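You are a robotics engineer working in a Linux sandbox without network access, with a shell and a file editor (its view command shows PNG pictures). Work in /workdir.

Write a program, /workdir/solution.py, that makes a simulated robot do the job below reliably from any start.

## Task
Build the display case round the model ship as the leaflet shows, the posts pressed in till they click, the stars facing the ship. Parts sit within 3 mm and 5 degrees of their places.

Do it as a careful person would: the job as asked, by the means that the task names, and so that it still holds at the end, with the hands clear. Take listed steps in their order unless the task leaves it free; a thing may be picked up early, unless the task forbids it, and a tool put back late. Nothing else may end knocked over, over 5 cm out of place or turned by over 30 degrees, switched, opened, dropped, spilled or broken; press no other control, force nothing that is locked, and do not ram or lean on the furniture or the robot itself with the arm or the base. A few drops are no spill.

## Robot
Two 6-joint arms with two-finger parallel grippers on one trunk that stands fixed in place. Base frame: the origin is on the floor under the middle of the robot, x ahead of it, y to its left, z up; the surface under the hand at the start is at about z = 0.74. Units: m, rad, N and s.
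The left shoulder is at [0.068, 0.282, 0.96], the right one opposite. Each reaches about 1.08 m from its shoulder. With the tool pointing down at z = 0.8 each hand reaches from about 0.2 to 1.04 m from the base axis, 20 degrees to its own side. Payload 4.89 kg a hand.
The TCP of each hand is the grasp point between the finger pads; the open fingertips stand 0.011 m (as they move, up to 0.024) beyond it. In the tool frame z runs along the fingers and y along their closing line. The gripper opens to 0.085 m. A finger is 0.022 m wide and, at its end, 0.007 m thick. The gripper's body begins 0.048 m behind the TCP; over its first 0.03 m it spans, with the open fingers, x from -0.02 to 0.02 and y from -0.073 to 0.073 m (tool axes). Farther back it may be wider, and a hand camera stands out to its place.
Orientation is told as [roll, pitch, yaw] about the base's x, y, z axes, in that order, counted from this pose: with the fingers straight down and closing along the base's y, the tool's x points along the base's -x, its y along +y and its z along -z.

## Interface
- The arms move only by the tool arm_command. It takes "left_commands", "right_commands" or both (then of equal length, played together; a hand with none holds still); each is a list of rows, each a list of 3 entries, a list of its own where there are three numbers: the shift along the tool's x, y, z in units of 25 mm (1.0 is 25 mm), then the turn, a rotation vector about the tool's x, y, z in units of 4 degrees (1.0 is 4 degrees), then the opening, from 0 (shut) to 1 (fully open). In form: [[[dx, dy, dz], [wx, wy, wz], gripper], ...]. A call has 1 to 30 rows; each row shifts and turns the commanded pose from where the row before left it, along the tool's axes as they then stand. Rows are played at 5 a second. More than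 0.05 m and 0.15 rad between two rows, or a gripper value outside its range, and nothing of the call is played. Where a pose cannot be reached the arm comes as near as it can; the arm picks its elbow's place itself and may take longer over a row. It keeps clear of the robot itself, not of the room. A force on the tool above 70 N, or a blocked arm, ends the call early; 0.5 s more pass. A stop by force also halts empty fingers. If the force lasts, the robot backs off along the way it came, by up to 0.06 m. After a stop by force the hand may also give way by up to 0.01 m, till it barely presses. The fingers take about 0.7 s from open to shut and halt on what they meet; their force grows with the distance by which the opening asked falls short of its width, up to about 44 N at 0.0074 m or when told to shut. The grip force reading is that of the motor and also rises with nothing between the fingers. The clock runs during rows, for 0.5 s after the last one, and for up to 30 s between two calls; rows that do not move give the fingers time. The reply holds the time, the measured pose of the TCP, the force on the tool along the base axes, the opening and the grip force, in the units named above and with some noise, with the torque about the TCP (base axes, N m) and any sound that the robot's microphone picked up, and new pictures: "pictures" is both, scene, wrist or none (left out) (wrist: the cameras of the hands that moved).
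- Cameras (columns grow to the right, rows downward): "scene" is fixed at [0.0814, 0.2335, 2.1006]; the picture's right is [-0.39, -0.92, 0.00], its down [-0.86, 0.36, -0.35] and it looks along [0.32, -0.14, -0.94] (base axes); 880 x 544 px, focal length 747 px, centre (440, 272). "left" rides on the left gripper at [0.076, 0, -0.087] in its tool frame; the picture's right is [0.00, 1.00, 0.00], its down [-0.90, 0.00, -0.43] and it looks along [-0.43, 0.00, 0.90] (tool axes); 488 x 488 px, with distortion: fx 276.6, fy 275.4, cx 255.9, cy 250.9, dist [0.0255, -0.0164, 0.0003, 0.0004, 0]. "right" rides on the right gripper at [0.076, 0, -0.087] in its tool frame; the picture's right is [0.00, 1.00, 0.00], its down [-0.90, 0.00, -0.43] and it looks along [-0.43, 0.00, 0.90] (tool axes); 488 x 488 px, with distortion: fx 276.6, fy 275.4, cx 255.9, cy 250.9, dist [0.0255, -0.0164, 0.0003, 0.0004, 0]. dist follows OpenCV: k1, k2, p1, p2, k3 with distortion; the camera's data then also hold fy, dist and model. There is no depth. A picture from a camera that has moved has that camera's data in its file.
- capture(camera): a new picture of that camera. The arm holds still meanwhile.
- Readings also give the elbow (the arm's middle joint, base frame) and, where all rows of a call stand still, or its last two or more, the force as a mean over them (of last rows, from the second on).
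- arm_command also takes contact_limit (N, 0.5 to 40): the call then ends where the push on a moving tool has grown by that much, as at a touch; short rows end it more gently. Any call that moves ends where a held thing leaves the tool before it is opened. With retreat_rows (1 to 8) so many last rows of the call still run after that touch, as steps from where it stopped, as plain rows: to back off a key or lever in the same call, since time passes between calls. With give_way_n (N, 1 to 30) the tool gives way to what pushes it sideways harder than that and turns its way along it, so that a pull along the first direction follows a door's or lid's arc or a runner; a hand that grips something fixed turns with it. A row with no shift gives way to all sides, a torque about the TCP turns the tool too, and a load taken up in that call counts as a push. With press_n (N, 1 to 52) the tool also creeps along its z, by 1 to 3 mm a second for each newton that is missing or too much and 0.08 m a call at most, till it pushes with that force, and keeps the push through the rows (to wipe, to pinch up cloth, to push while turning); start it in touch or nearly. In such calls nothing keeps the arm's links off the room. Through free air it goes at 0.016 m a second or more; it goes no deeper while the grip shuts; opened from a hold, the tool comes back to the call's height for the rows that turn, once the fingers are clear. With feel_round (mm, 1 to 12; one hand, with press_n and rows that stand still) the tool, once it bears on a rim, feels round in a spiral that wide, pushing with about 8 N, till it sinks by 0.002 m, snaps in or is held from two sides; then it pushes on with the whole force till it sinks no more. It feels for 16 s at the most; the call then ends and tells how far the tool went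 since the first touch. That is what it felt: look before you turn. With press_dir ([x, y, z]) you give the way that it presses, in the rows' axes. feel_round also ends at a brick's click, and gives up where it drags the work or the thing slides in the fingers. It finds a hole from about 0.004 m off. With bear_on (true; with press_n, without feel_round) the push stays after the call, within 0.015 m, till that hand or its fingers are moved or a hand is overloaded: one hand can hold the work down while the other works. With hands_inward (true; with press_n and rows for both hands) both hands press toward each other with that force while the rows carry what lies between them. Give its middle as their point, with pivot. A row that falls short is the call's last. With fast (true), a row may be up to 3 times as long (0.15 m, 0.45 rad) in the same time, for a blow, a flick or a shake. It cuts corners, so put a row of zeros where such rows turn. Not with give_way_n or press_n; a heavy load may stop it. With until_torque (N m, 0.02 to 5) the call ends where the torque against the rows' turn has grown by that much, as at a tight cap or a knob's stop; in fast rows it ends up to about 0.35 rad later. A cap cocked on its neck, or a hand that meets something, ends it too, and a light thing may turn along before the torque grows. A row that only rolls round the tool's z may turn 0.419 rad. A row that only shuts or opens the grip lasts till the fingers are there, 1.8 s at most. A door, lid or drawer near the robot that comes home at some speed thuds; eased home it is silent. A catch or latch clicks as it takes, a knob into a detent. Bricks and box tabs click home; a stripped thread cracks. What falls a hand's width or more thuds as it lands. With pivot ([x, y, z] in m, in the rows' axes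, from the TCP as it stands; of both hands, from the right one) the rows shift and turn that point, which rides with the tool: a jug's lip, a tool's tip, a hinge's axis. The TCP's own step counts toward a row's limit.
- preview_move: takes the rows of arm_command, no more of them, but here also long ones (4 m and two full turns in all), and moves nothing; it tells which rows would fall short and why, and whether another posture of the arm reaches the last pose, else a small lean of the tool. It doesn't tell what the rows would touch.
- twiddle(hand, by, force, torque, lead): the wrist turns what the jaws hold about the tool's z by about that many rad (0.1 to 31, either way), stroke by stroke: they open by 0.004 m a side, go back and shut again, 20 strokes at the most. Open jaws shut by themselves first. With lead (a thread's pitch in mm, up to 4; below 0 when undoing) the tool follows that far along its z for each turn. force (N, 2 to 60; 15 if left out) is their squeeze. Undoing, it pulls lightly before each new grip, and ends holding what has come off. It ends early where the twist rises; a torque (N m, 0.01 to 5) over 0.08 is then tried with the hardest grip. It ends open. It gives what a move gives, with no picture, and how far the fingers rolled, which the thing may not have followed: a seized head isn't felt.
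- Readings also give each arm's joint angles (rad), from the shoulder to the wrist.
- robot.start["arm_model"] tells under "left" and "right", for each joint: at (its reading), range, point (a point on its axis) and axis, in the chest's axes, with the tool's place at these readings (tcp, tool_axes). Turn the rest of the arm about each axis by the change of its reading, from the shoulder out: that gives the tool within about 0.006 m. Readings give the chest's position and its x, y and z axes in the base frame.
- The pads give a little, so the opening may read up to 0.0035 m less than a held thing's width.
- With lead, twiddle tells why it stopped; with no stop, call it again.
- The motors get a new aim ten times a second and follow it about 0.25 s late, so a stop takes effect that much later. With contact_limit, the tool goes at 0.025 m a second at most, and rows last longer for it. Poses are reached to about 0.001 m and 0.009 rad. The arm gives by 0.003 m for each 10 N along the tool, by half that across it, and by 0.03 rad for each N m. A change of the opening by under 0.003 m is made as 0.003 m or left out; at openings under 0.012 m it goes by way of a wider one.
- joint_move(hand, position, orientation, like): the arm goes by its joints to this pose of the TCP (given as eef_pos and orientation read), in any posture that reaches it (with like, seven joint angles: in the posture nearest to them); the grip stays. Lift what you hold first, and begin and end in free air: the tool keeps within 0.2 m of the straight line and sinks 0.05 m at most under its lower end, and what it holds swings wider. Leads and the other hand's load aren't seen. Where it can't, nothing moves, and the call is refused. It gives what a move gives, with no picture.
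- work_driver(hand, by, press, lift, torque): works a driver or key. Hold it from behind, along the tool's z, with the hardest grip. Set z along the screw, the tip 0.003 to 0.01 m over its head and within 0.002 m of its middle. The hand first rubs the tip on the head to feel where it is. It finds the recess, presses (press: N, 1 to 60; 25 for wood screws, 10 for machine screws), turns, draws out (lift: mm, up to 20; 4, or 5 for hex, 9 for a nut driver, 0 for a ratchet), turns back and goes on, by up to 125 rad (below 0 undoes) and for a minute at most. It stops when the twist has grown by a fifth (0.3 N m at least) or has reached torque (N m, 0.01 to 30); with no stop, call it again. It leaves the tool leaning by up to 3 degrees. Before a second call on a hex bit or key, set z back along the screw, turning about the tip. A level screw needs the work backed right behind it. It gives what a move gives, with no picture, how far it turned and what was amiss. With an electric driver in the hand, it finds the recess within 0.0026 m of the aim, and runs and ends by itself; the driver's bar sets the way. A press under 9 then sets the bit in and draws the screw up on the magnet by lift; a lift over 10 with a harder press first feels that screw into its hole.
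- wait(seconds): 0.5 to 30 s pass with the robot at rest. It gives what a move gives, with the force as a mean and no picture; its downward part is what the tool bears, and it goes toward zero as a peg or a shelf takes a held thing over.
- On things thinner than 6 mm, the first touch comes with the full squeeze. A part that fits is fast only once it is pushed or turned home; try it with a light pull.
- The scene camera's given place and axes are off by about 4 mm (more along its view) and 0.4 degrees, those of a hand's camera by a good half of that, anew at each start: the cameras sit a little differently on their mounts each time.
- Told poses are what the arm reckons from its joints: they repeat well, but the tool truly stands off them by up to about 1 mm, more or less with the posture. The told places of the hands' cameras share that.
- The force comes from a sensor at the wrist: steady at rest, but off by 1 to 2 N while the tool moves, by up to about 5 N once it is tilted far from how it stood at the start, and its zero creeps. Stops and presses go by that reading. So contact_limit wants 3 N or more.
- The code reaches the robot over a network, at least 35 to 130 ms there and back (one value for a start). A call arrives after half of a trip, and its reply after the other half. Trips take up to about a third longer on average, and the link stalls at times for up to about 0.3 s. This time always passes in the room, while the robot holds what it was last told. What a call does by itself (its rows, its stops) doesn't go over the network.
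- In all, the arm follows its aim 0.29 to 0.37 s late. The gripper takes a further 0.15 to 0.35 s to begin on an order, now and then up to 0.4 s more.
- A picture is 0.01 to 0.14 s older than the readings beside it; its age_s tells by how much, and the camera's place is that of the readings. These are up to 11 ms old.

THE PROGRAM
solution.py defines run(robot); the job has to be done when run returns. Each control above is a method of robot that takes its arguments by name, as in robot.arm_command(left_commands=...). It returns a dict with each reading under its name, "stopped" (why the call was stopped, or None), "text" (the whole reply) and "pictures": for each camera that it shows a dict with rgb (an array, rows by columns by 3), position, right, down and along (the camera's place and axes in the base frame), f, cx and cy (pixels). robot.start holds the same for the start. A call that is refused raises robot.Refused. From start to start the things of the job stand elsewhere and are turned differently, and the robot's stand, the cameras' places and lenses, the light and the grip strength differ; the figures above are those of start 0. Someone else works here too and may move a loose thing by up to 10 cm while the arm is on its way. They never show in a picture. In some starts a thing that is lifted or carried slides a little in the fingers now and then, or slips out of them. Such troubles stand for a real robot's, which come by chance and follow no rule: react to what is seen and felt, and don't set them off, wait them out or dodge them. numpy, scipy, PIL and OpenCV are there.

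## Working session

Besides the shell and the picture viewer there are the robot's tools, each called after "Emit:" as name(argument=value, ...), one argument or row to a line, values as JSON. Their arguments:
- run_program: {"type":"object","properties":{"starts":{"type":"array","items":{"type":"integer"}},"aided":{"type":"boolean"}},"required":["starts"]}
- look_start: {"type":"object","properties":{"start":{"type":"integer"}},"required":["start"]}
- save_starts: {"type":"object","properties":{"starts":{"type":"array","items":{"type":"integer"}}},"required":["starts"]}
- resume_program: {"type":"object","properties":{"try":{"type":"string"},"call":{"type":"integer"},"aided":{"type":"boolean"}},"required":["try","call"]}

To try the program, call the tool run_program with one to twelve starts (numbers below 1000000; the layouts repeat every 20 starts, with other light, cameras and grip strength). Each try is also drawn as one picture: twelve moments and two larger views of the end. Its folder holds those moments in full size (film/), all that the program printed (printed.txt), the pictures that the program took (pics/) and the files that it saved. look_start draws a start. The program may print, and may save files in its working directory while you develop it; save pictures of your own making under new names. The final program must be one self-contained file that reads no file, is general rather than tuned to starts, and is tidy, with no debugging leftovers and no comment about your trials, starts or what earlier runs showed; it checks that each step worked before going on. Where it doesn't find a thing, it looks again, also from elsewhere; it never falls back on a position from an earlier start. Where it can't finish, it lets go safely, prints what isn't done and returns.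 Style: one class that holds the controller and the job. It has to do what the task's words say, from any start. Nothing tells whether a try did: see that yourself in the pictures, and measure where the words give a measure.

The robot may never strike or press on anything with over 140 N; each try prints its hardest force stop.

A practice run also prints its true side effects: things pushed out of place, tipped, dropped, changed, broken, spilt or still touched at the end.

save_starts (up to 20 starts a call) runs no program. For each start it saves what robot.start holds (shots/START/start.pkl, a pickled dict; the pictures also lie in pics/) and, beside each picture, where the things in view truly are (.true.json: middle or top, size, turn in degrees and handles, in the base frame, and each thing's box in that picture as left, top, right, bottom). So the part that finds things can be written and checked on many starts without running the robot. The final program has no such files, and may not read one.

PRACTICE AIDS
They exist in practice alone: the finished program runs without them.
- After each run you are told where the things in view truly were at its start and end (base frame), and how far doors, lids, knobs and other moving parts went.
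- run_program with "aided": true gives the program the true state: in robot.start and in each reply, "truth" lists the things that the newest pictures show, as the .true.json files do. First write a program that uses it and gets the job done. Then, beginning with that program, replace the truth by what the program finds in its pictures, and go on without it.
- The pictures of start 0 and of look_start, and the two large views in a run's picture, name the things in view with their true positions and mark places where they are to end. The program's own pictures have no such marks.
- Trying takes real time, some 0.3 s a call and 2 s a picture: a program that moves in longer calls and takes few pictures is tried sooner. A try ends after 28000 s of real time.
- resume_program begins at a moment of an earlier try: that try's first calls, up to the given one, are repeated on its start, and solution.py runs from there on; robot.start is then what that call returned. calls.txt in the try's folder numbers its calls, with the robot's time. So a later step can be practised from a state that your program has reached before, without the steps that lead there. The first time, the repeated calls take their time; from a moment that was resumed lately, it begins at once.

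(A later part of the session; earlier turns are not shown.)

```bash
cd /workdir && sed -n 260,620p solution.py
```

```text
# What is known of each kind of part:
#   body: half the size of the box that it is searched by when it has fallen, in mm
#   turns: the turns that leave it the same
#   rests: poses in which it can lie on the table and be taken up again
#   holds, width, opening: the ways to grip it, its width there, the opening to come with
#   looks: where it is looked at from, as shifts of the grip along the tool's axes
#   loose, slide: how far it may be off where it waits, and in the fingers (mm and degrees, as for fit)
#   play: how far it can slide down before it leaves the fingers
#   depth, slack: how deep it goes into its place, and how far over that it may stop and still have gone in
#   top, gap: a point on its top for the fingertips to push on, and their opening for that
#   forces: the pushes, in N, that are tried in turn to get it home
SHIP_KIND = dict(
    shape=SHIP, turns=[HERE], width=0.016, opening=0.034, looks=[(0, 0, -0.11), (0, 0, -0.04)],
    holds=holds(0.016, [(0, 0, 15.2), (-13, 0, 15.2), (-13, 0, 18.2), (-28, 0, 9.2)], (0, 180), range(-40, 41, 8),
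                range(-24, 25, 6)),
    loose=(4, 4, 3, 4, 4, 4), slide=(2, 0.5, 3, 3, 3, 0.5), play=0.015, depth=0.009, slack=0.005,
    top=(0.006, 0, 0.0305), gap=0.0, forces=(8,))
POST_KIND = dict(
    shape=POST, body=(8, 8, 45.5), turns=QUARTER_TURNS, width=0.016, opening=0.026, looks=[(0, 0, -0.055)],
    holds=holds(0.016, [(0, 0, z) for z in (62, 74, 45, 84, 28, 10)], (0,), range(-180, 180, 15), depths=(4.3, 0, -2)),
    rests=[pose(z=0.008, yaw=yaw * DEG, pitch=np.pi / 2) @ pose(z=-0.045) for yaw in range(0, 360, 45)],
    loose=(1.5, 1.5, 0.5, 0.3, 0.3, 1), slide=(0.3, 0.2, 5, 0.1, 0.5, 0.2), play=0.033, depth=0.012, slack=0.005,
    top=(0, 0, 0.091), gap=0.007, forces=(8, 14, 20, 26, 33, 41, 50))
COVER_KIND = dict(
    shape=COVER, body=(68, 98, 1.5), turns=[HERE, HALF_TURN], width=0.022, opening=0.047, looks=[(0, 0, -0.05)],
    holds=holds(0.022, [(0, 0, 7), (0, 0, 12)], (0, 45, -45, 90, -90), range(-45, 46, 15)),
    loose=(3, 3, 0.5, 0.2, 0.2, 2), slide=(0.7, 0.2, 1.5, 0.2, 1, 1), play=0.02, depth=0.01, slack=0.004,
    top=(0, 0, 0.0253), gap=0.0, forces=(5,))


def panel_kind(half, clear=True):
    """What is known of a panel of this half length, in mm."""
    plate = [box(-1.5, 1.5, -half, half, 0, 90)]
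    spots = [(0, 0, 52.5), (0, 0, 68)] + [(0, s * (half - inset), z)
                                          for inset, z in ((28, 62), (24, 45), (15, 75)) for s in (1, -1)]
    return dict(
        shape=model(clear=plate, piece=15, faint=4) if clear else model(plate, piece=15, faint=6),
        body=(1.5, half, 45), turns=PANEL_TURNS if clear else [HERE], width=0.003, opening=0.016,
        looks=[(0, 0.045, -0.06)], holds=holds(0.003, spots, (-90, 90), range(-90, 91, 15)),
        loose=(0.7, 2, 0.3, 0.1, 0.5, 0.3), slide=None, play=0.032, depth=0.093, slack=0.04,
        top=(0, 0, 0.09), gap=0.0, forces=(5,))


# The parts in the leaflet's order, with the hand that takes each and its place on the plinth.
PARTS = {
    'ship': dict(SHIP_KIND, hand='left', place=pose(0, 0, 0.018, 90 * DEG)),
    'back left post': dict(POST_KIND, hand='left', place=pose(0.056, 0.086)),
    'front left post': dict(POST_KIND, hand='right', place=pose(-0.056, 0.086)),
    'back right post': dict(POST_KIND, hand='right', place=pose(0.056, -0.086)),
    'front right post': dict(POST_KIND, hand='right', place=pose(-0.056, -0.086)),
    'starry panel': dict(panel_kind(82, clear=False), hand='left', place=pose(0.056, 0)),
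    'right panel': dict(panel_kind(52), hand='left', place=pose(0, -0.086, yaw=90 * DEG)),
    'left panel': dict(panel_kind(52), hand='left', place=pose(0, 0.086, yaw=90 * DEG)),
    'front panel': dict(panel_kind(82), hand='left', place=pose(-0.056, 0)),
    'cover': dict(COVER_KIND, hand='right', place=pose(0, 0, 0.091)),
}
POSTS = [name for name in PARTS if name.endswith('post')]
PANELS = [name for name in PARTS if name.endswith('panel')]
SHAPES = dict({name: part['shape'] for name, part in PARTS.items()}, board=BOARD, plinth=PLINTH)

PARKED = {'left': pose(0.42, 0.39, 1.03) @ DOWN, 'right': pose(0.42, -0.39, 1.03) @ DOWN}
ELBOW_ROOM = 0.21  # how far the working arm stays from the parked hand
FREE_AIR = (0.58, 0.0, 1.15)
OVERHEAD = TABLE + 0.21  # a height of the tool that clears all things on the board
LOOKOUTS = [(0.62, 0), (0.62, 0.3), (0.62, -0.3), (0.42, 0.15), (0.42, -0.15), (0.8, 0.35), (0.8, -0.35)]
STATIONS = [(-0.02, 0, 0), (-0.05, 0.1, 0), (-0.12, 0, 0), (-0.05, -0.1, 0), (-0.03, 0, 70), (-0.03, 0, -70)]
CLOSE_STATIONS = [(0, 0, -100), (0, 0, -35), (0, 0, 35), (0, 0, 100)]  # x, y and yaw of the tool about a place
# A fit begins with random trials at these scales and ends with least squares on edges within these widths (pixels).
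FIT_ROUNDS = [((1, 0.5, 0.25, 0.1), 0), ((0.5, 0.2, 0.08), 0), ((), 1.5), ((), 1), ((), 0.7), ((), 0.7)]
ATTEMPTS = 14


class CaseBuilder:
    """Drives the two arms and does the job. A step that fails raises RuntimeError and is tried again."""

    def __init__(self, robot):
        self.robot = robot
        self.reading = robot.start
        self.level = dict.fromkeys(HANDS, 0.0)  # added to each arm's told height, so that both agree at the plinth
        self.aim = {hand: self.tool(hand) for hand in HANDS}
        self.opening = dict.fromkeys(HANDS, FULL_OPENING)
        self.mount = {name: inv(self.carrier(name)) @ self.told_camera(picture)
                      for name, picture in robot.start['pictures'].items()}
        self.hand = 'left'  # the hand at work; the other one is parked
        self.held = None  # name of the part in that hand
        self.grasp = None  # that part's pose in the tool frame
        self.at = {}  # poses of the things found, but for the held one
        self.lost = {}  # last poses of the things that have to be searched for
        self.sightings = {}  # close views of the parts that were found again
        self.stand = {}  # where each part can be set down, in the board's frame
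        self.home = set()  # the parts that were heard or felt to go home
        self.done = set()  # those that were also seen in their places
        self.fumbles = 0  # how often in a row a part could not be taken
        self.tries = 0  # how often the held part has been brought to its place
        self.clicked = False
        self.random = np.random.default_rng(0)

    # ----- Pictures and model fitting -----

    @staticmethod
    def told_camera(picture):
        T = np.eye(4)
        T[:3, :3] = Rotation.from_matrix(np.c_[picture['right'], picture['down'], picture['along']]).as_matrix()
        T[:3, 3] = picture['position']
        return T

    def carrier(self, camera):
        return self.tool(camera) if camera in HANDS else HERE

    def view_of(self, camera, picture):
        """A picture with its camera's data, its colour maps and the fingers that hide a part of it."""
        view = dict(camera=camera, carrier=self.carrier(camera), rgb=picture['rgb'].astype(np.float32), screens=[],
                    focal=np.array([picture['f'], picture.get('fy', picture['f'])]),
                    centre=np.array([picture['cx'], picture['cy']]), dist=np.array(picture.get('dist', np.zeros(5))))
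        r, g, b = np.log(cv2.GaussianBlur(view['rgb'], (0, 0), 0.7) + 10).transpose(2, 0, 1)
        view.update(green=np.minimum(g - r - 0.15, g - b + 0.15) / 0.15, red=(r - np.maximum(g, b) - 0.7) / 0.4,
                    blue=(b - np.maximum(r, g) - 0.28) / 0.25, warm=r - b)
        if camera in HANDS:
            view['screens'].append((gripper_model(round(self.width(camera) / MM), False), view['carrier']))
        return view

    def look(self, camera=None):
        """A picture from the working hand once it has come to rest, or from another camera."""
        if camera:
            return self.view_of(camera, self.robot.capture(camera=camera)['pictures'][camera])
        self.command(self.rest(2), pictures='wrist')
        return self.view_of(self.hand, self.reading['pictures'].get(self.hand)
                            or self.robot.capture(camera=self.hand)['pictures'][self.hand])

    def camera(self, view):
        return view['carrier'] @ self.mount[view['camera']]

    @staticmethod
    def pixels(view, local):
        """Where points of the camera's frame appear in the picture."""
        depth = np.maximum(local[..., 2], 0.005)
        x, y = np.clip(local[..., 0] / depth, -1.5, 1.5), np.clip(local[..., 1] / depth, -1.5, 1.5)
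        k1, k2, p1, p2, k3 = view['dist']
        r2 = x * x + y * y
        gain = 1 + r2 * (k1 + r2 * (k2 + r2 * k3))
        bent = np.stack([x * gain + 2 * p1 * x * y + p2 * (r2 + 2 * x * x),
                         y * gain + p1 * (r2 + 2 * y * y) + 2 * p2 * x * y], -1)
        return bent * view['focal'] + view['centre']

    def project(self, view, points):
        return self.pixels(view, apply(inv(self.camera(view)), points))

    def sample(self, view, image, points):
        """The values of an image made from the view at points of the room; zero outside it."""
        uv = np.rint(self.project(view, points)).astype(int) + 1
        padded = np.pad(image, [(1, 1), (1, 1)] + [(0, 0)] * (image.ndim - 2))
        return padded[np.clip(uv[..., 1], 0, len(padded) - 1), np.clip(uv[..., 0], 0, padded.shape[1] - 1)]

    def in_sight(self, view, points, screens=()):
        """Which points are inside the picture and behind none of the screens (model, pose)."""
        uv = self.project(view, points)
        free = np.all((uv > 3) & (uv < np.array(view['rgb'].shape[1::-1]) - 4), axis=-1)
        eye = self.camera(view)[None, :3, 3]
        for shape, T in [*view['screens'], *screens]:
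            free[free] = ~pierced(shape['opaque'], apply(inv(T), points[free]), apply(inv(T), eye))
        return free

    def edges(self, view, shape, T, screens, pivot, reach):
        """A model's visible edge pieces: how sharply the picture changes across each, within reach pixels,
        and how far each moves in the picture as the model moves about the pivot or the camera on its mount."""
        camera = self.camera(view)
        to_eye = apply(inv(T), camera[:3, 3]) - shape['mid']
        to_eye /= norm(to_eye, axis=1, keepdims=True)
        n1, n2 = shape['n1'], shape['n2']
        face1, face2 = (to_eye * n1).sum(1) >= 0, (to_eye * n2).sum(1) >= 0
        keep = np.where((n1 * n2).sum(1) > 0.85, face1 != face2, face1 | face2)
        probe = shape['mid'] + 0.15 * MM * (n1 + n2) + 0.5 * MM * to_eye
        probes = apply(T, probe[keep] + np.array([0.8, 0, -0.8])[:, None, None] * shape['half'][keep])
        keep[keep] = self.in_sight(view, probes, screens).all(0)
        local = apply(inv(camera) @ T, shape['mid'][keep])
        along = shape['half'][keep] @ (inv(camera) @ T)[:3, :3].T
        tangent = (self.pixels(view, local + along) - self.pixels(view, local - along)) / 2
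        length = norm(tangent, axis=1)
        local, tangent, length = (a[length > 0.8] for a in (local, tangent, length))
        if not len(local):
            return None
        uv, normal = self.pixels(view, local), tangent[:, ::-1] * [1, -1] / length[:, None]
        grid = (uv[:, None, None] + np.linspace(-0.8, 0.8, 7)[:, None, None] * tangent[:, None, None]
                + np.arange(-reach - 1, reach + 1.1, 0.5)[:, None] * normal[:, None, None])
        colour = cv2.remap(view['rgb'], grid.reshape(len(uv), -1, 2).astype(np.float32), None, cv2.INTER_LINEAR,
                           borderMode=cv2.BORDER_REPLICATE).reshape(len(uv), 7, -1, 3).mean(1)
        change = (colour[:, 4:] + colour[:, 3:-1] - colour[:, 1:-3] - colour[:, :-4]) / 2
        pull = np.stack([((self.pixels(view, local + 1e-5 * e) - uv) * normal).sum(1) / 1e-5 for e in np.eye(3)], 1)
        to_pivot = inv(pivot) @ camera
        arm, turned = apply(to_pivot, local), pull @ to_pivot[:3, :3].T
        return dict(sharp=norm(change @ shape['channels'], axis=-1), weight=np.minimum(length / 4, 1),
                    moves=np.c_[turned, np.cross(arm, turned), -pull, -np.cross(local, pull)], uv=uv, tangent=tangent)

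    def gather(self, views, group, T, screens, pivot, reach):
        """The visible edge pieces of a whole group in several views."""
        members = [(shape, T @ within) for shape, within in group]
        found = [self.edges(view, *member, [*members, *screens], pivot, reach) for view in views for member in members]
        found = [e for e in found if e]
        return {key: np.concatenate([e[key] for e in found]) for key in found[0]} if found else None

    @staticmethod
    def peaks(sharp, width):
        """Offset (pixels) and height of the likeliest edge in each profile."""
        left, here, right = sharp[:, :-2], sharp[:, 1:-1], sharp[:, 2:]
        offset = (np.arange(here.shape[1]) - here.shape[1] // 2
                  + 0.5 * (right - left) / np.maximum(2 * here - left - right, 1e-6)) / 2
        merit = np.where((here >= left) & (here > right), np.sqrt(here) * np.exp(-0.5 * (offset / width) ** 2), 0)
        best = np.arange(len(sharp)), merit.argmax(1)
        return np.where(merit[best] > 0, offset[best], 9), np.where(merit[best] > 0, here[best], 0)

    def support(self, group, T, views, screens):
        """The share of a group's visible edges that the pictures bear out."""
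        e = self.gather(views, group, T, screens, T, 12)
        if e is None:
            return 0.0
        miss, height = self.peaks(e['sharp'], 1.0)
        grain = np.quantile(e['sharp'], 0.25)
        return e['weight'] @ ((np.abs(miss) < 1.1) & (height > max(0.5, 2.8 * grain))) / (e['weight'].sum() + 2)

    def fit(self, group, guess, views, spread, screens=(), pivot=None, mount_spread=(0,) * 6):
        """Moves a group [(model, pose in the group)] till its edges lie on those of the pictures.

        spread tells how far the guess may be off, in mm along and degrees about the pivot's axes; with
        mount_spread the camera's mount is fitted too. Returns the pose and its support.
        """
        sigma = np.r_[spread * MM_DEG, mount_spread * MM_DEG]
        offset = HERE if pivot is None else inv(guess) @ pivot
        T, state = guess, np.zeros(12)
        for scales, width in FIT_ROUNDS:
            e = self.gather(views, group, T, screens, T @ offset, 24 if scales else 4)
            if e is None:
                return guess, 0.0
            moves, change = e['moves'] * sigma, np.zeros(12)
            merit = e['sharp'] / (e['sharp'] + 1) * e['weight'][:, None] / e['weight'].sum()
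            for scale in scales:
                trials = change + np.r_[np.zeros((1, 12)), self.random.normal(0, scale, (500, 12))] * (sigma > 0)
                columns = np.clip(np.rint(2 * trials @ moves.T + 48), 0, 96).astype(int)
                score = merit[np.arange(len(merit)), columns].sum(1) - 0.004 * ((state + trials) ** 2).sum(1)
                change = trials[score.argmax()]
            if width:
                miss, height = self.peaks(e['sharp'], width)
                trust = 2 * e['weight'] * height ** 2 / (height ** 2 + 1)
                for _ in range(5):
                    w = trust / (1 + ((miss - moves @ change) / (0.6 * width)) ** 2) ** 2
                    change = np.linalg.solve(moves.T * w @ moves + np.eye(12), moves.T @ (w * miss) - state)
            state += change
            T = T @ offset @ step((change * sigma)[:6]) @ inv(offset)
            self.mount[views[0]['camera']] = self.mount[views[0]['camera']] @ step((change * sigma)[6:])
        return T, self.support(group, T, views, screens)

    def things(self, *leave_out):
        """(model, pose) of all that has been found and isn't in the hand."""
        return [(SHAPES[name], T) for name, T in self.at.items() if name not in leave_out]

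    def screens(self, *leave_out):
        held = self.held and self.held not in leave_out
        return self.things(*leave_out) + ([(SHAPES[self.held], self.held_pose())] if held else [])

    def fit_thing(self, name, guess, views, spread, pivot=None):
        return self.fit([(SHAPES[name], HERE)], guess, views, spread, self.screens(name), pivot)

    # ----- Arms -----

    def tool(self, hand=None):
        hand = hand or self.hand
        roll, pitch, yaw = self.reading[hand + '_orientation']
        return shifted(pose(*self.reading[hand + '_eef_pos'], yaw, pitch, roll) @ DOWN, z=self.level[hand])

    def width(self, hand=None):
        return self.reading[(hand or self.hand) + '_grip_width']

    def held_pose(self):
        return self.tool() @ self.grasp

    def rest(self, count):
        return [[STILL, STILL, self.opening[self.hand] / FULL_OPENING]] * count

    def lose(self, name, trouble):
        """Notes that a part has to be searched for, and ends the step."""
        self.lost[name] = self.at.pop(name)
        self.home.discard(name)
        self.done.discard(name)
        raise RuntimeError(f'the {name} {trouble}')

    def command(self, rows, **options):
        """Plays rows on the working hand; tells whether a touch ended them. Notes clicks and slips."""
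        self.reading = self.robot.arm_command(**{self.hand + '_commands': rows}, **options)
        stopped = self.reading['stopped']
        self.clicked |= any(sound in str(self.reading.get('heard')) for sound in ('snap', 'click'))
        if stopped:
            self.aim[self.hand] = self.tool()
        if self.held and self.width() < PARTS[self.held]['width'] / 2:
            name, self.at[self.held], self.held = self.held, self.held_pose(), None
            self.lose(name, 'slipped out of the fingers')
        if stopped and not options.keys() & {'contact_limit', 'press_n'}:
            raise RuntimeError(stopped)
        return bool(stopped)

    def move(self, *corners, stride=0.035, touch=None):
        """Goes through tool poses in straight legs; with touch (N) it stops at a contact and tells so."""
        poses = [self.aim[self.hand]] + line([self.aim[self.hand], *corners], stride, 0.12)
        steps = [twist_of(inv(a) @ b) for a, b in zip(poses, poses[1:])]
        rows = [[(s[:3] / 0.025).tolist(), (s[3:] / (4 * DEG)).tolist(), self.rest(1)[0][2]] for s in steps]
        rows += self.rest(0 if touch else 1)
        for k in range(0, len(rows), 30):
            if self.command(rows[k:k + 30], **({'contact_limit': touch} if touch else {})):
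                return True
            self.aim[self.hand] = poses[:k + 31][-1]
        if norm((self.tool() - corners[-1])[:3, 3]) > 0.008:
            self.aim[self.hand] = self.tool()
            raise RuntimeError('the arm fell short')
        return False

    def settle_on(self, goal, point):
        """Feels its way to a tool pose and trims it till a point of the tool frame stands where it should;
        tells whether a touch stopped it."""
        if self.move(goal, stride=0.005, touch=6):
            return True
        for _ in range(3):
            miss = apply(goal, point) - apply(self.tool(), point)
            if norm(miss * [1, 1, 0.5]) > 0.5 * MM:
                self.move(shifted(self.aim[self.hand], *0.7 * miss))
        return False

    def rise(self, height, **options):
        return self.move(shifted(self.aim[self.hand], z=height), **options)

    def draw_back(self, length):
        self.move(self.aim[self.hand] @ pose(z=-length), stride=0.015)

    def set_opening(self, width):
        if width != self.opening[self.hand]:
            self.opening[self.hand] = width
            self.command(self.rest(1))

    def press(self, force, rows=4, **options):
        """Pushes down with a force and keeps the push."""
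        aim = self.aim[self.hand]
        self.command(self.rest(rows), press_n=force, press_dir=(-self.tool()[2, :3]).tolist(), **options)
        push = max(self.reading[self.hand + '_wrist_force'][2], 0)
        self.aim[self.hand] = at_height(self.tool() if options else aim, self.tool()[2, 3] - GIVE * push)

    def chain(self, hand, angles):
        """The joints' points and axes and the tool's pose at some joint angles."""
        arm, T, home = self.robot.start['arm_model'][hand], np.eye(4), np.eye(4)
        T[:3] = np.c_[np.transpose(self.robot.start['chest axes']), self.robot.start['chest position']]
        T[2, 3] += self.level[hand]
        home[:3] = np.c_[np.transpose(arm['tool_axes']), arm['tcp']]
        points, axes = np.array(arm['point']), np.array(arm['axis'])
        for k, turn in enumerate(step(np.c_[0 * axes, axes * (angles - arm['at'])[:, None]])):
            turn = shifted(turn, *points[k] - apply(turn, points[k]))
            points[k], axes[k], T = apply(T, points[k]), T[:3, :3] @ axes[k], T @ turn
        return points, axes, T @ home

    def obstacles(self):
        return self.things() + [(shape, self.at['board']) for shape in (TABLE_TOP, LEAFLET) if 'board' in self.at]

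    def in_reach(self, hand, corners, check_way=False):
        """Whether the arm can take up tool poses in turn: well within its joints' ranges, with its wrist bent,
        within the table's width and with its links off all things and off the parked hand."""
        angles = np.array(self.reading[hand + '_joint angles'], float)
```

```bash
cd /workdir && sed -n 620,960p solution.py
```

```text
        angles = np.array(self.reading[hand + '_joint angles'], float)
        low, high = np.array(self.robot.start['arm_model'][hand]['range']).T
        parked = PARKED['right' if hand == 'left' else 'left'][:2, 3]
        for corner, start in zip(corners, [self.aim[hand], *corners]):
            way = line([start, corner], 0.08, 0.4)
            for T in way:
                for _ in range(8):
                    points, axes, tool = self.chain(hand, angles)
                    miss = np.r_[(T - tool)[:3, 3], twist_of(T @ inv(tool))[3:]]
                    if norm(miss) < 1e-3:
                        break
                    J = np.r_[np.cross(axes, tool[:3, 3] - points).T, axes.T]
                    change = J.T @ np.linalg.solve(J @ J.T + 1e-4 * np.eye(6), miss)
                    angles = np.clip(angles + change / max(1, np.abs(change).max() / 0.4), low, high)
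                if check_way or T is way[-1]:
                    spare = np.minimum(angles - low, high - angles)[high > low].min()
                    gripper = apply(T, gripper_model(50, True)['wires'])
                    side = max(points[3:, 1].max() + LINK_RADIUS, gripper[..., 1].max())
                    room = norm(np.r_[points[4:, :2], [T[:2, 3]]] - parked, axis=1).min()
                    links = np.stack([points[3:5], points[4:6]], 1)
                    if (norm(miss) > 1e-3 or spare < 0.1 or abs(axes[4] @ axes[6]) > 0.94
                            or side > HALF_WIDTH or room < ELBOW_ROOM
                            or any(crosses(links, thing, LINK_RADIUS) for thing in self.obstacles())):
                        return False
        return True

    def is_clear(self, tools, width, margin, load=()):
        """Whether the hand at this opening, with a load [(model, pose in the tool)], keeps off all things."""
        moving = [(gripper_model(round(width / MM), True), HERE), *load]
        return not any(collide((shape, tool @ within), thing, margin)
                       for tool in tools for shape, within in moving for thing in self.obstacles())

    def travel(self, goal, detours=((),)):
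        """Goes to a height that is clear of all things (with a load, the lowest), across, and on to the goal.

        A load is given room to slide down. detours are lists of places on the board that the way may lead through.
        """
        start = self.aim[self.hand] = blend(self.aim[self.hand], self.tool(), 0.5)  # keeps the aim from drifting
        width, load = self.opening[self.hand], []
        if self.held:
            part = PARTS[self.held]
            width = part['width']
            load = [(part['shape'], inv(T) @ shifted(T, z=0.005 - part['play']) @ self.grasp) for T in (start, goal)]
            load.append((part['shape'], self.grasp))
        low, high = sorted((start[2, 3], goal[2, 3]))
        under, over = list(np.arange(low, high, 0.02)), list(np.arange(high, high + 0.25, 0.01))
        for z, via in itertools.product(under + over if self.held else over + under[::-1], detours):
            places = np.array([start[:3, 3], *(apply(self.at['board'], place) for place in via), goal[:3, 3]])
            covered = np.cumsum(np.r_[0, norm(np.diff(places[:, :2], axis=0), axis=1) + 1e-9])
            across = blend(start, goal, covered / covered[-1])
            across[:, :2, 3], across[:, 2, 3] = places[:, :2], z
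            if (self.is_clear(line(across, 0.016, 0.1), width, 0.01, load)
                    and self.in_reach(self.hand, [*across, goal], check_way=True)):
                self.move(*across, goal)
                return
        raise RuntimeError('no clear way')

    def unwind(self):
        """Frees an arm that has got stuck: up as far as it will go, then by its joints to its first posture."""
        self.aim[self.hand] = self.tool()
        with contextlib.suppress(RuntimeError):
            self.rise(max(FREE_AIR[2] - self.tool()[2, 3], 0))
        if self.tool()[2, 3] > OVERHEAD + 0.1:
            self.reading = self.robot.joint_move(hand=self.hand, position=list(FREE_AIR), orientation=STILL,
                                                 like=list(self.robot.start[self.hand + '_joint angles']))
            self.aim[self.hand] = self.tool()

    def use(self, hand):
        if hand != self.hand:
            self.travel(PARKED[self.hand])
            self.hand = hand

    # ----- Finding things by colour -----

    def tint(self, views, colour, points):
        """How clearly any of the views shows a colour at points of the room, from 0 to 1."""
        return np.clip(np.max([self.sample(view, view[colour], points) for view in views], axis=0), 0, 1)

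    def ground(self, points):
        """The points let down onto the table, the board or the plinth, as far as these are known."""
        points = np.array(points, float)
        points[..., 2] = self.at['board'][2, 3] - 0.009 if 'board' in self.at else TABLE
        for name, half in (('board', (0.15, 0.42)), ('plinth', (0.072, 0.102))):
            if name in self.at:
                over = np.all(np.abs(apply(inv(self.at[name]), points)[..., :2]) < half, axis=-1)
                points[..., 2] = np.where(over, self.at[name][2, 3], points[..., 2])
        return points

    def scan(self, views, spots, grid):
        """The level pose on the grid at which coloured spots best match the views, and its score."""
        maps = {(colour, z): cv2.GaussianBlur(self.tint(views, colour, grid + [0, 0, z * MM]), (0, 0), 1)
                for colour, z in {(colour, place[2]) for colour, _, place in spots}}
        best = HERE, 0.0
        for yaw in np.arange(-180, 180, 6) * DEG:
            cells = np.rint(apply(pose(yaw=yaw), [place for *_, place in spots])[:, :2] * MM / CELL).astype(int)
            score = sum(weight * np.roll(maps[colour, place[2]], -cell, (0, 1))
                        for (colour, weight, place), cell in zip(spots, cells))
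            if score.max() > best[1]:
                best = pose(*grid.reshape(-1, 3)[score.argmax()], yaw), score.max()
        return best

    def find_board(self, views):
        """The board is the green oblong."""
        grid = GRID + [0, 0, TABLE + 0.009]
        mat = cv2.morphologyEx(np.uint8(self.tint(views, 'green', grid) > 0.5), cv2.MORPH_OPEN, np.ones((7, 7))) > 0
        if not mat.any():
            return None
        centre, size, turn = cv2.minAreaRect(np.float32(grid[mat][:, :2]))
        guess = pose(*centre, TABLE + 0.009, ((turn + 90 * (size[0] > size[1]) + 90) % 180 - 90) * DEG)
        close = [view for view in views if view['camera'] in HANDS]
        board, support = self.fit([(BOARD, HERE)], guess, close, (7, 7, 3, 0, 0, 1))
        return board if norm(np.sort(size) - [0.288, 0.828]) < 0.06 and support > 0.45 else None

    def find_plinth(self, views):
        """The plinth is the oblong hole in the green; its x points to the back, like the board's."""
        plinth, score = self.scan(views, PLINTH_SPOTS, GRID + [0, 0, self.at['board'][2, 3] + 0.024])
        return plinth @ pose(yaw=np.pi * (plinth[:, 0] @ self.at['board'][:, 0] < 0)) if score > 0.75 else None

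    def find_ship(self, views):
        ship, score = self.scan(views, SHIP_SPOTS, self.ground(GRID))
        return ship if score > 0.6 else None

    def orient_stars(self, T, views):
        """Turns the starry panel so that its planet is where the views show it, or else is hidden from them."""
        def merit(T):
            planet = apply(T, PLANET)
            facing = [view for view in views if apply(inv(T), self.camera(view)[:3, 3])[0] < -0.04
                      and self.in_sight(view, planet, self.screens('starry panel')).all()]
            return np.sign(self.tint(facing, 'warm', planet)[0] - 0.3) if facing else 0
        return max((T @ turn for turn in PANEL_TURNS), key=merit)

    # ----- Finding a fallen part by its straight edges -----

    @staticmethod
    def direction(run):
        return np.rint(np.arctan2(run[..., 1], run[..., 0]) * 12 / np.pi).astype(int) % 12

    def marked(self, view, uv):
        """The mean of a view's marks under polylines given in pixels."""
        u, v = np.moveaxis(np.rint((uv[..., 1:, :] + uv[..., :-1, :]) / 2).astype(int), -1, 0)
        _, rows, columns = view['marks'].shape
        marks = view['marks'][self.direction(np.diff(uv, axis=-2)), np.clip(v, 0, rows - 1), np.clip(u, 0, columns - 1)]
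        return marks.mean(tuple(range(1, marks.ndim))) / 2

    def evidence(self, views, polylines):
        """How well polylines of the room lie on edges that nothing known accounts for, from -0.5 to 1."""
        return np.mean([self.marked(view, self.project(view, polylines)) for view in views], axis=0)

    def mark_lines(self, view):
        """Marks, by direction, a view's straight edges that nothing known accounts for; gives rays to their ends."""
        r, g, b = np.log(cv2.GaussianBlur(view['rgb'], (0, 0), 0.6) + 10).transpose(2, 0, 1)
        detector = cv2.createLineSegmentDetector(cv2.LSD_REFINE_STD, 0.6, 0.6, 1.0)
        found = [detector.detect(np.uint8(np.clip(image, 0, 255)))[0]
                 for image in (38 * (r + b) - 170, 128 + 100 * (r - g), 128 + 100 * (r - b))]
        ends = np.concatenate([lines.reshape(-1, 2, 2) for lines in found if lines is not None])
        ends = ends[norm(ends[:, 1] - ends[:, 0], axis=1) > 12]
        known = self.gather([view], self.obstacles(), HERE, (), HERE, 1)
        known = np.stack([known['uv'] - known['tangent'], known['uv'] + known['tangent']], 1) if known else ends[:0]
        marks = view['marks'] = np.full((12, *r.shape), -1, np.int8)
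        for lines, value, thickness in ((ends, 1, 5), (ends, 2, 2), (known, 0, 6)):
            for (start, end), k in zip(np.rint(lines).astype(int), self.direction(lines[:, 1] - lines[:, 0])):
                for near in (k - 1, k, k + 1):
                    cv2.line(marks[near % 12], start, end, value, thickness)
        for shape, T in view['screens'] + [(LEAFLET, self.at['board'])]:
            for corners, layer in itertools.product(shape['solids'], marks):
                outline = self.project(view, apply(T, np.multiply(corners, MM)))
                cv2.fillConvexPoly(layer, cv2.convexHull(np.int32(outline)), 0)
        marks[:, [0, -1]] = marks[:, :, [0, -1]] = 0
        new = self.marked(view, np.linspace(ends[:, 0], ends[:, 1], 6, axis=1)) > 0.5
        lens = np.r_[np.c_[np.diag(view['focal']), view['centre']], [[0, 0, 1]]]
        rays = cv2.convertPointsToHomogeneous(cv2.undistortPoints(ends.reshape(-1, 1, 2), lens, view['dist']))
        return rays.reshape(-1, 2, 3)[new] @ self.camera(view)[:3, :3].T

    def new_lines(self, views):
        """Straight edges of the room, as pairs of ends, that several views show and nothing known accounts for."""
        lines, merit = [], []
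        for (rays, eye), (other_rays, other_eye) in itertools.permutations(
                [(self.mark_lines(view), self.camera(view)[:3, 3]) for view in views], 2):
            normals = np.cross(other_rays[:, 0], other_rays[:, 1])
            depth = (normals @ (other_eye - eye))[:, None, None] / np.einsum('bk,aek->bae', normals, rays)
            ends = (eye + depth[..., None] * rays).reshape(-1, 2, 3)
            length, height = norm(ends[:, 1] - ends[:, 0], axis=1), (ends - self.ground(ends))[..., 2]
            keep = (length > 0.025) & (length < 0.2) & (height.min(1) > -0.005) & (height.max(1) < 0.17)
            polylines = np.linspace(ends[keep, 0], ends[keep, 1], 8, axis=1)
            lines += list(ends[keep])
            merit += list(self.evidence(views, polylines) * length[keep] ** 0.5)
        if not lines:
            return lines
        lines = np.array(lines)[np.argsort(merit)[::-1][:20000]]
        run = (lines[:, 1] - lines[:, 0]) / norm(lines[:, 1] - lines[:, 0], axis=1, keepdims=True)
        moment = np.cross(lines[:, 0] - np.median(lines[:200, 0], axis=0), run)
        features = run[:, :, None] * np.c_[0.05 * run, moment][:, None]  # the same for all pieces of one line
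        return lines[distinct(features.reshape(-1, 18), 0.005, 30)]

    def boxes_along(self, lines, half, count=10000):
        """Random poses of a box's middle that lay one of its long edges on one of the lines."""
        ends = self.random.choice(lines, count)
        run = (ends[:, 1] - ends[:, 0]) * self.random.choice((1, -1), (count, 1))
        side = np.cross(run, self.random.normal(size=(count, 3)))
        axis, each = self.random.choice(np.flatnonzero(half > 0.02), count), np.arange(count)
        poses, spot = np.tile(HERE, (count, 1, 1)), np.tile(np.r_[half, 0], (count, 1))
        for k, direction in enumerate((run, side, np.cross(run, side))):
            poses[each, :3, (axis + k) % 3] = direction / norm(direction, axis=1, keepdims=True)
        play = np.maximum(half[axis] - norm(run, axis=1) / 2, 0) + 0.004
        spot[each, axis] = self.random.uniform(-play, play)
        poses[:, :3, 3] = ends.mean(1) - np.einsum('nij,nj->ni', poses[:, :3], spot)
        return poses

    def ranked(self, poses, wires, views):
        """The poses that keep some polylines above the ground, those with the most evidence first."""
        points = wires @ poses[:, None, :3, :3].swapaxes(2, 3) + poses[:, None, None, :3, 3]
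        above = (self.ground(points) - points)[..., 2].max((1, 2)) < 0.006
        return poses[above][np.argsort(-self.evidence(views, points[above]))]

    def find_fallen(self, name, views):
        """Lays a part's box along new edges and shakes the best poses into place; then fits the part to those,
        to its place and to its stand."""
        views, part = views[-len(STATIONS):], PARTS[name]
        half = np.array(part['body']) * MM
        middle = pose(z=half[2])
        wires = np.unique([np.roll((0, *corner), k) * (half > 0.002) + np.outer(np.linspace(-1, 1, 7), np.eye(3)[k])
                           for k in np.flatnonzero(half > 0.02) for corner in CORNERS], axis=0) * half
        lines = self.new_lines(views)
        if not len(lines):
            return None
        poses = np.concatenate([self.ranked(self.boxes_along(lines, half), wires, views)[:500] for _ in range(6)])
        for shake in (3, 2, 1, 0.5, 0):
            poses = self.ranked(poses, wires, views)[:3000]
            extent = poses[:, :3, :3] * half ** 2 @ poses[:, :3, :3].swapaxes(1, 2) / (2 * half.max())
            poses = poses[distinct(np.c_[poses[:, :3, 3], extent.reshape(-1, 9)], 0.007, 60 if shake else 6)]
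            if shake:
                noise = self.random.normal(0, shake * MM, (100 * len(poses), 6))
                noise[:, 3:] /= np.sqrt(half @ half - half ** 2)
                poses = np.r_[poses, poses.repeat(100, 0) @ step(noise)]
        guesses = [*poses @ inv(middle), self.place_of(name)]
        guesses += [self.fit_thing(name, self.stand_of(name) @ pose(y=y), views, np.multiply(part['loose'], 4))[0]
                    for y in (-0.016, 0, 0.016)]
        fits = [self.refit(name, guess, views, 3) for guess in guesses]
        T, support = max(fits, key=lambda fit: fit[1] + self.evidence(views, apply(fit[0] @ middle, wires)[None])[0])
        return T if support > 0.55 else None

    def refit(self, name, guess, views, rounds):
        """Fits a part that may lie any way round a rough pose; all but the ship are also tried upside down."""
        middle = pose(z=PARTS[name]['body'][2] * MM if name != 'ship' else 0.015)
        over = middle @ pose(roll=np.pi) @ inv(middle)
        spread = (6, 6, 6, 8, 8, 5) if name == 'ship' else (2, 2, 4, 2, 2, 10) if name in POSTS else (2,) * 6
        best = guess, 0.0
        for k in range(rounds):
            T = best[0] @ over if k % 2 and name != 'ship' else best[0]
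            best = max(best, self.fit_thing(name, T, views, spread, T @ middle), key=lambda fit: fit[1])
        return best

    # ----- Looking about -----

    def look_round(self, place, height, stations):
        """Views of a place from those stations that the hand can get to."""
        x, y = np.clip(place[:2], (0.4, -0.45), (0.84, 0.42))
        if not self.held:
            self.use('left' if y > 0.1 else 'right' if y < -0.1 else self.hand)
        views = []
        for dx, dy, yaw in stations:
            for higher in (0, 0.03, 0.06, 0.1):
                tool = pose(x + dx, y + dy, height + higher + 0.1 * bool(self.held), yaw * DEG) @ DOWN
                if (all(self.is_clear([tool], width, 0.01) for width in (0, 0.04, FULL_OPENING))
                        and self.in_reach(self.hand, [shifted(tool, z=0.02), tool])):
                    self.travel(tool)
                    self.set_opening(0.0 if self.held else FULL_OPENING)
                    views.append(self.look())
                    break
        return views

    def search(self, name, find, views):
        """Runs a finder on the views and, till it succeeds, on more of them from other places."""
        places = list(LOOKOUTS)
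        while len(views) < 3 or (found := find(views)) is None:
            if not places:
                raise RuntimeError(f'the {name} is nowhere to be seen')
            views = views[-18:] + self.look_round(places.pop(0), OVERHEAD, STATIONS)
        return found

    def calibrate(self, hand):
        """Feels the plinth's height, then fits the hand's camera to views of the plinth from several sides."""
        self.use(hand)
        self.travel(self.at['plinth'] @ pose(z=0.16) @ DOWN)
        rim, views = [(PLINTH_RIM, HERE)], [self.look()]
        guess, support = self.find_plinth(views), 0
        if guess is not None:
            self.at['plinth'], support = self.fit(rim, guess, views, (5, 5, 0, 0, 0, 3),
                                                  mount_spread=(0, 0, 7, 0, 0, 0))
        if support < 0.7:
            raise RuntimeError('the plinth is not where it was')
        self.move(self.at['plinth'] @ pose(z=0.026) @ DOWN)
        if not self.rise(-0.03, stride=0.002, touch=3):
            raise RuntimeError('the fingers did not meet the plinth')
        error = self.at['plinth'][2, 3] + fingertips(FULL_OPENING) - self.tool()[2, 3]
        self.level[hand] += error
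        self.aim[hand] = shifted(self.aim[hand], z=error)
        views = []
        for height, yaw in ((0.075, 0), (0.11, 70), (0.11, -70), (0.16, 0)):
            self.move(self.at['plinth'] @ pose(z=height, yaw=yaw * DEG) @ DOWN)
            views.append(self.look())
        for size in (3, 1):
            self.at['plinth'], support = self.fit(rim, self.at['plinth'], views, (size, size, 0, 0, 0, 0.6),
                                                  mount_spread=size * np.repeat([1, 0.13], 3))
        if support < 0.8:
            raise RuntimeError('the views of the plinth disagree')
        return views

    def sort_panels(self, views):
        """Tells the panels in the racks apart by their length and by whether the mat shows through them."""
        racks = [self.at['board'] @ rack for rack in RACKS]
        face = np.array([(0, y, z) for y in (-40, -20, 0, 20, 40) for z in (40, 60, 80)]) * MM
        merit = np.zeros((len(PANELS), len(racks)))
        for (i, name), (j, rack) in itertools.product(enumerate(PANELS), enumerate(racks)):
            support = self.fit([(SHAPES[name], HERE)], rack, views, PARTS[name]['loose'], self.things(*PANELS))[1]
            green = self.tint(views, 'green', apply(rack, face)).mean()
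            merit[i, j] = support + (1 - green if name == 'starry panel' else green)
        for i, j in zip(*linear_sum_assignment(-merit)):
            self.stand[PANELS[i]] = RACKS[j]

    def survey(self):
        """Finds all things and calibrates both cameras."""
        self.at.clear()
        self.use('right')
        self.travel(PARKED['right'])
        overview = [self.look(camera) for camera in ('scene', *HANDS)]
        self.at['board'] = self.search('board', self.find_board, overview)
        self.at['plinth'] = self.search('plinth', self.find_plinth, overview)
        self.calibrate('right')
        views = self.calibrate('left')
        board = self.at['board'] = self.fit_thing('board', self.at['board'], views, (3, 3, 0, 0, 0, 0.5))[0]
        for shift, yaw in ((pose(-0.02, 0.225, 0.19), 0), (pose(0, 0.225, 0.14), -90)):
            self.travel(board @ shift @ pose(yaw=yaw * DEG) @ DOWN)
            views.append(self.look())
        self.stand = dict(zip(['ship', *POSTS, 'cover'], [FORECOURT, *HOLDERS, RAILS]))
        self.sort_panels(views)
        self.at.update({name: self.stand_of(name) for name in PARTS if name != 'ship'})
        self.at['starry panel'] = self.orient_stars(self.at['starry panel'], views)
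        self.at['ship'] = self.search('ship', self.find_ship, overview)

    def set_plinth(self, plinth):
```

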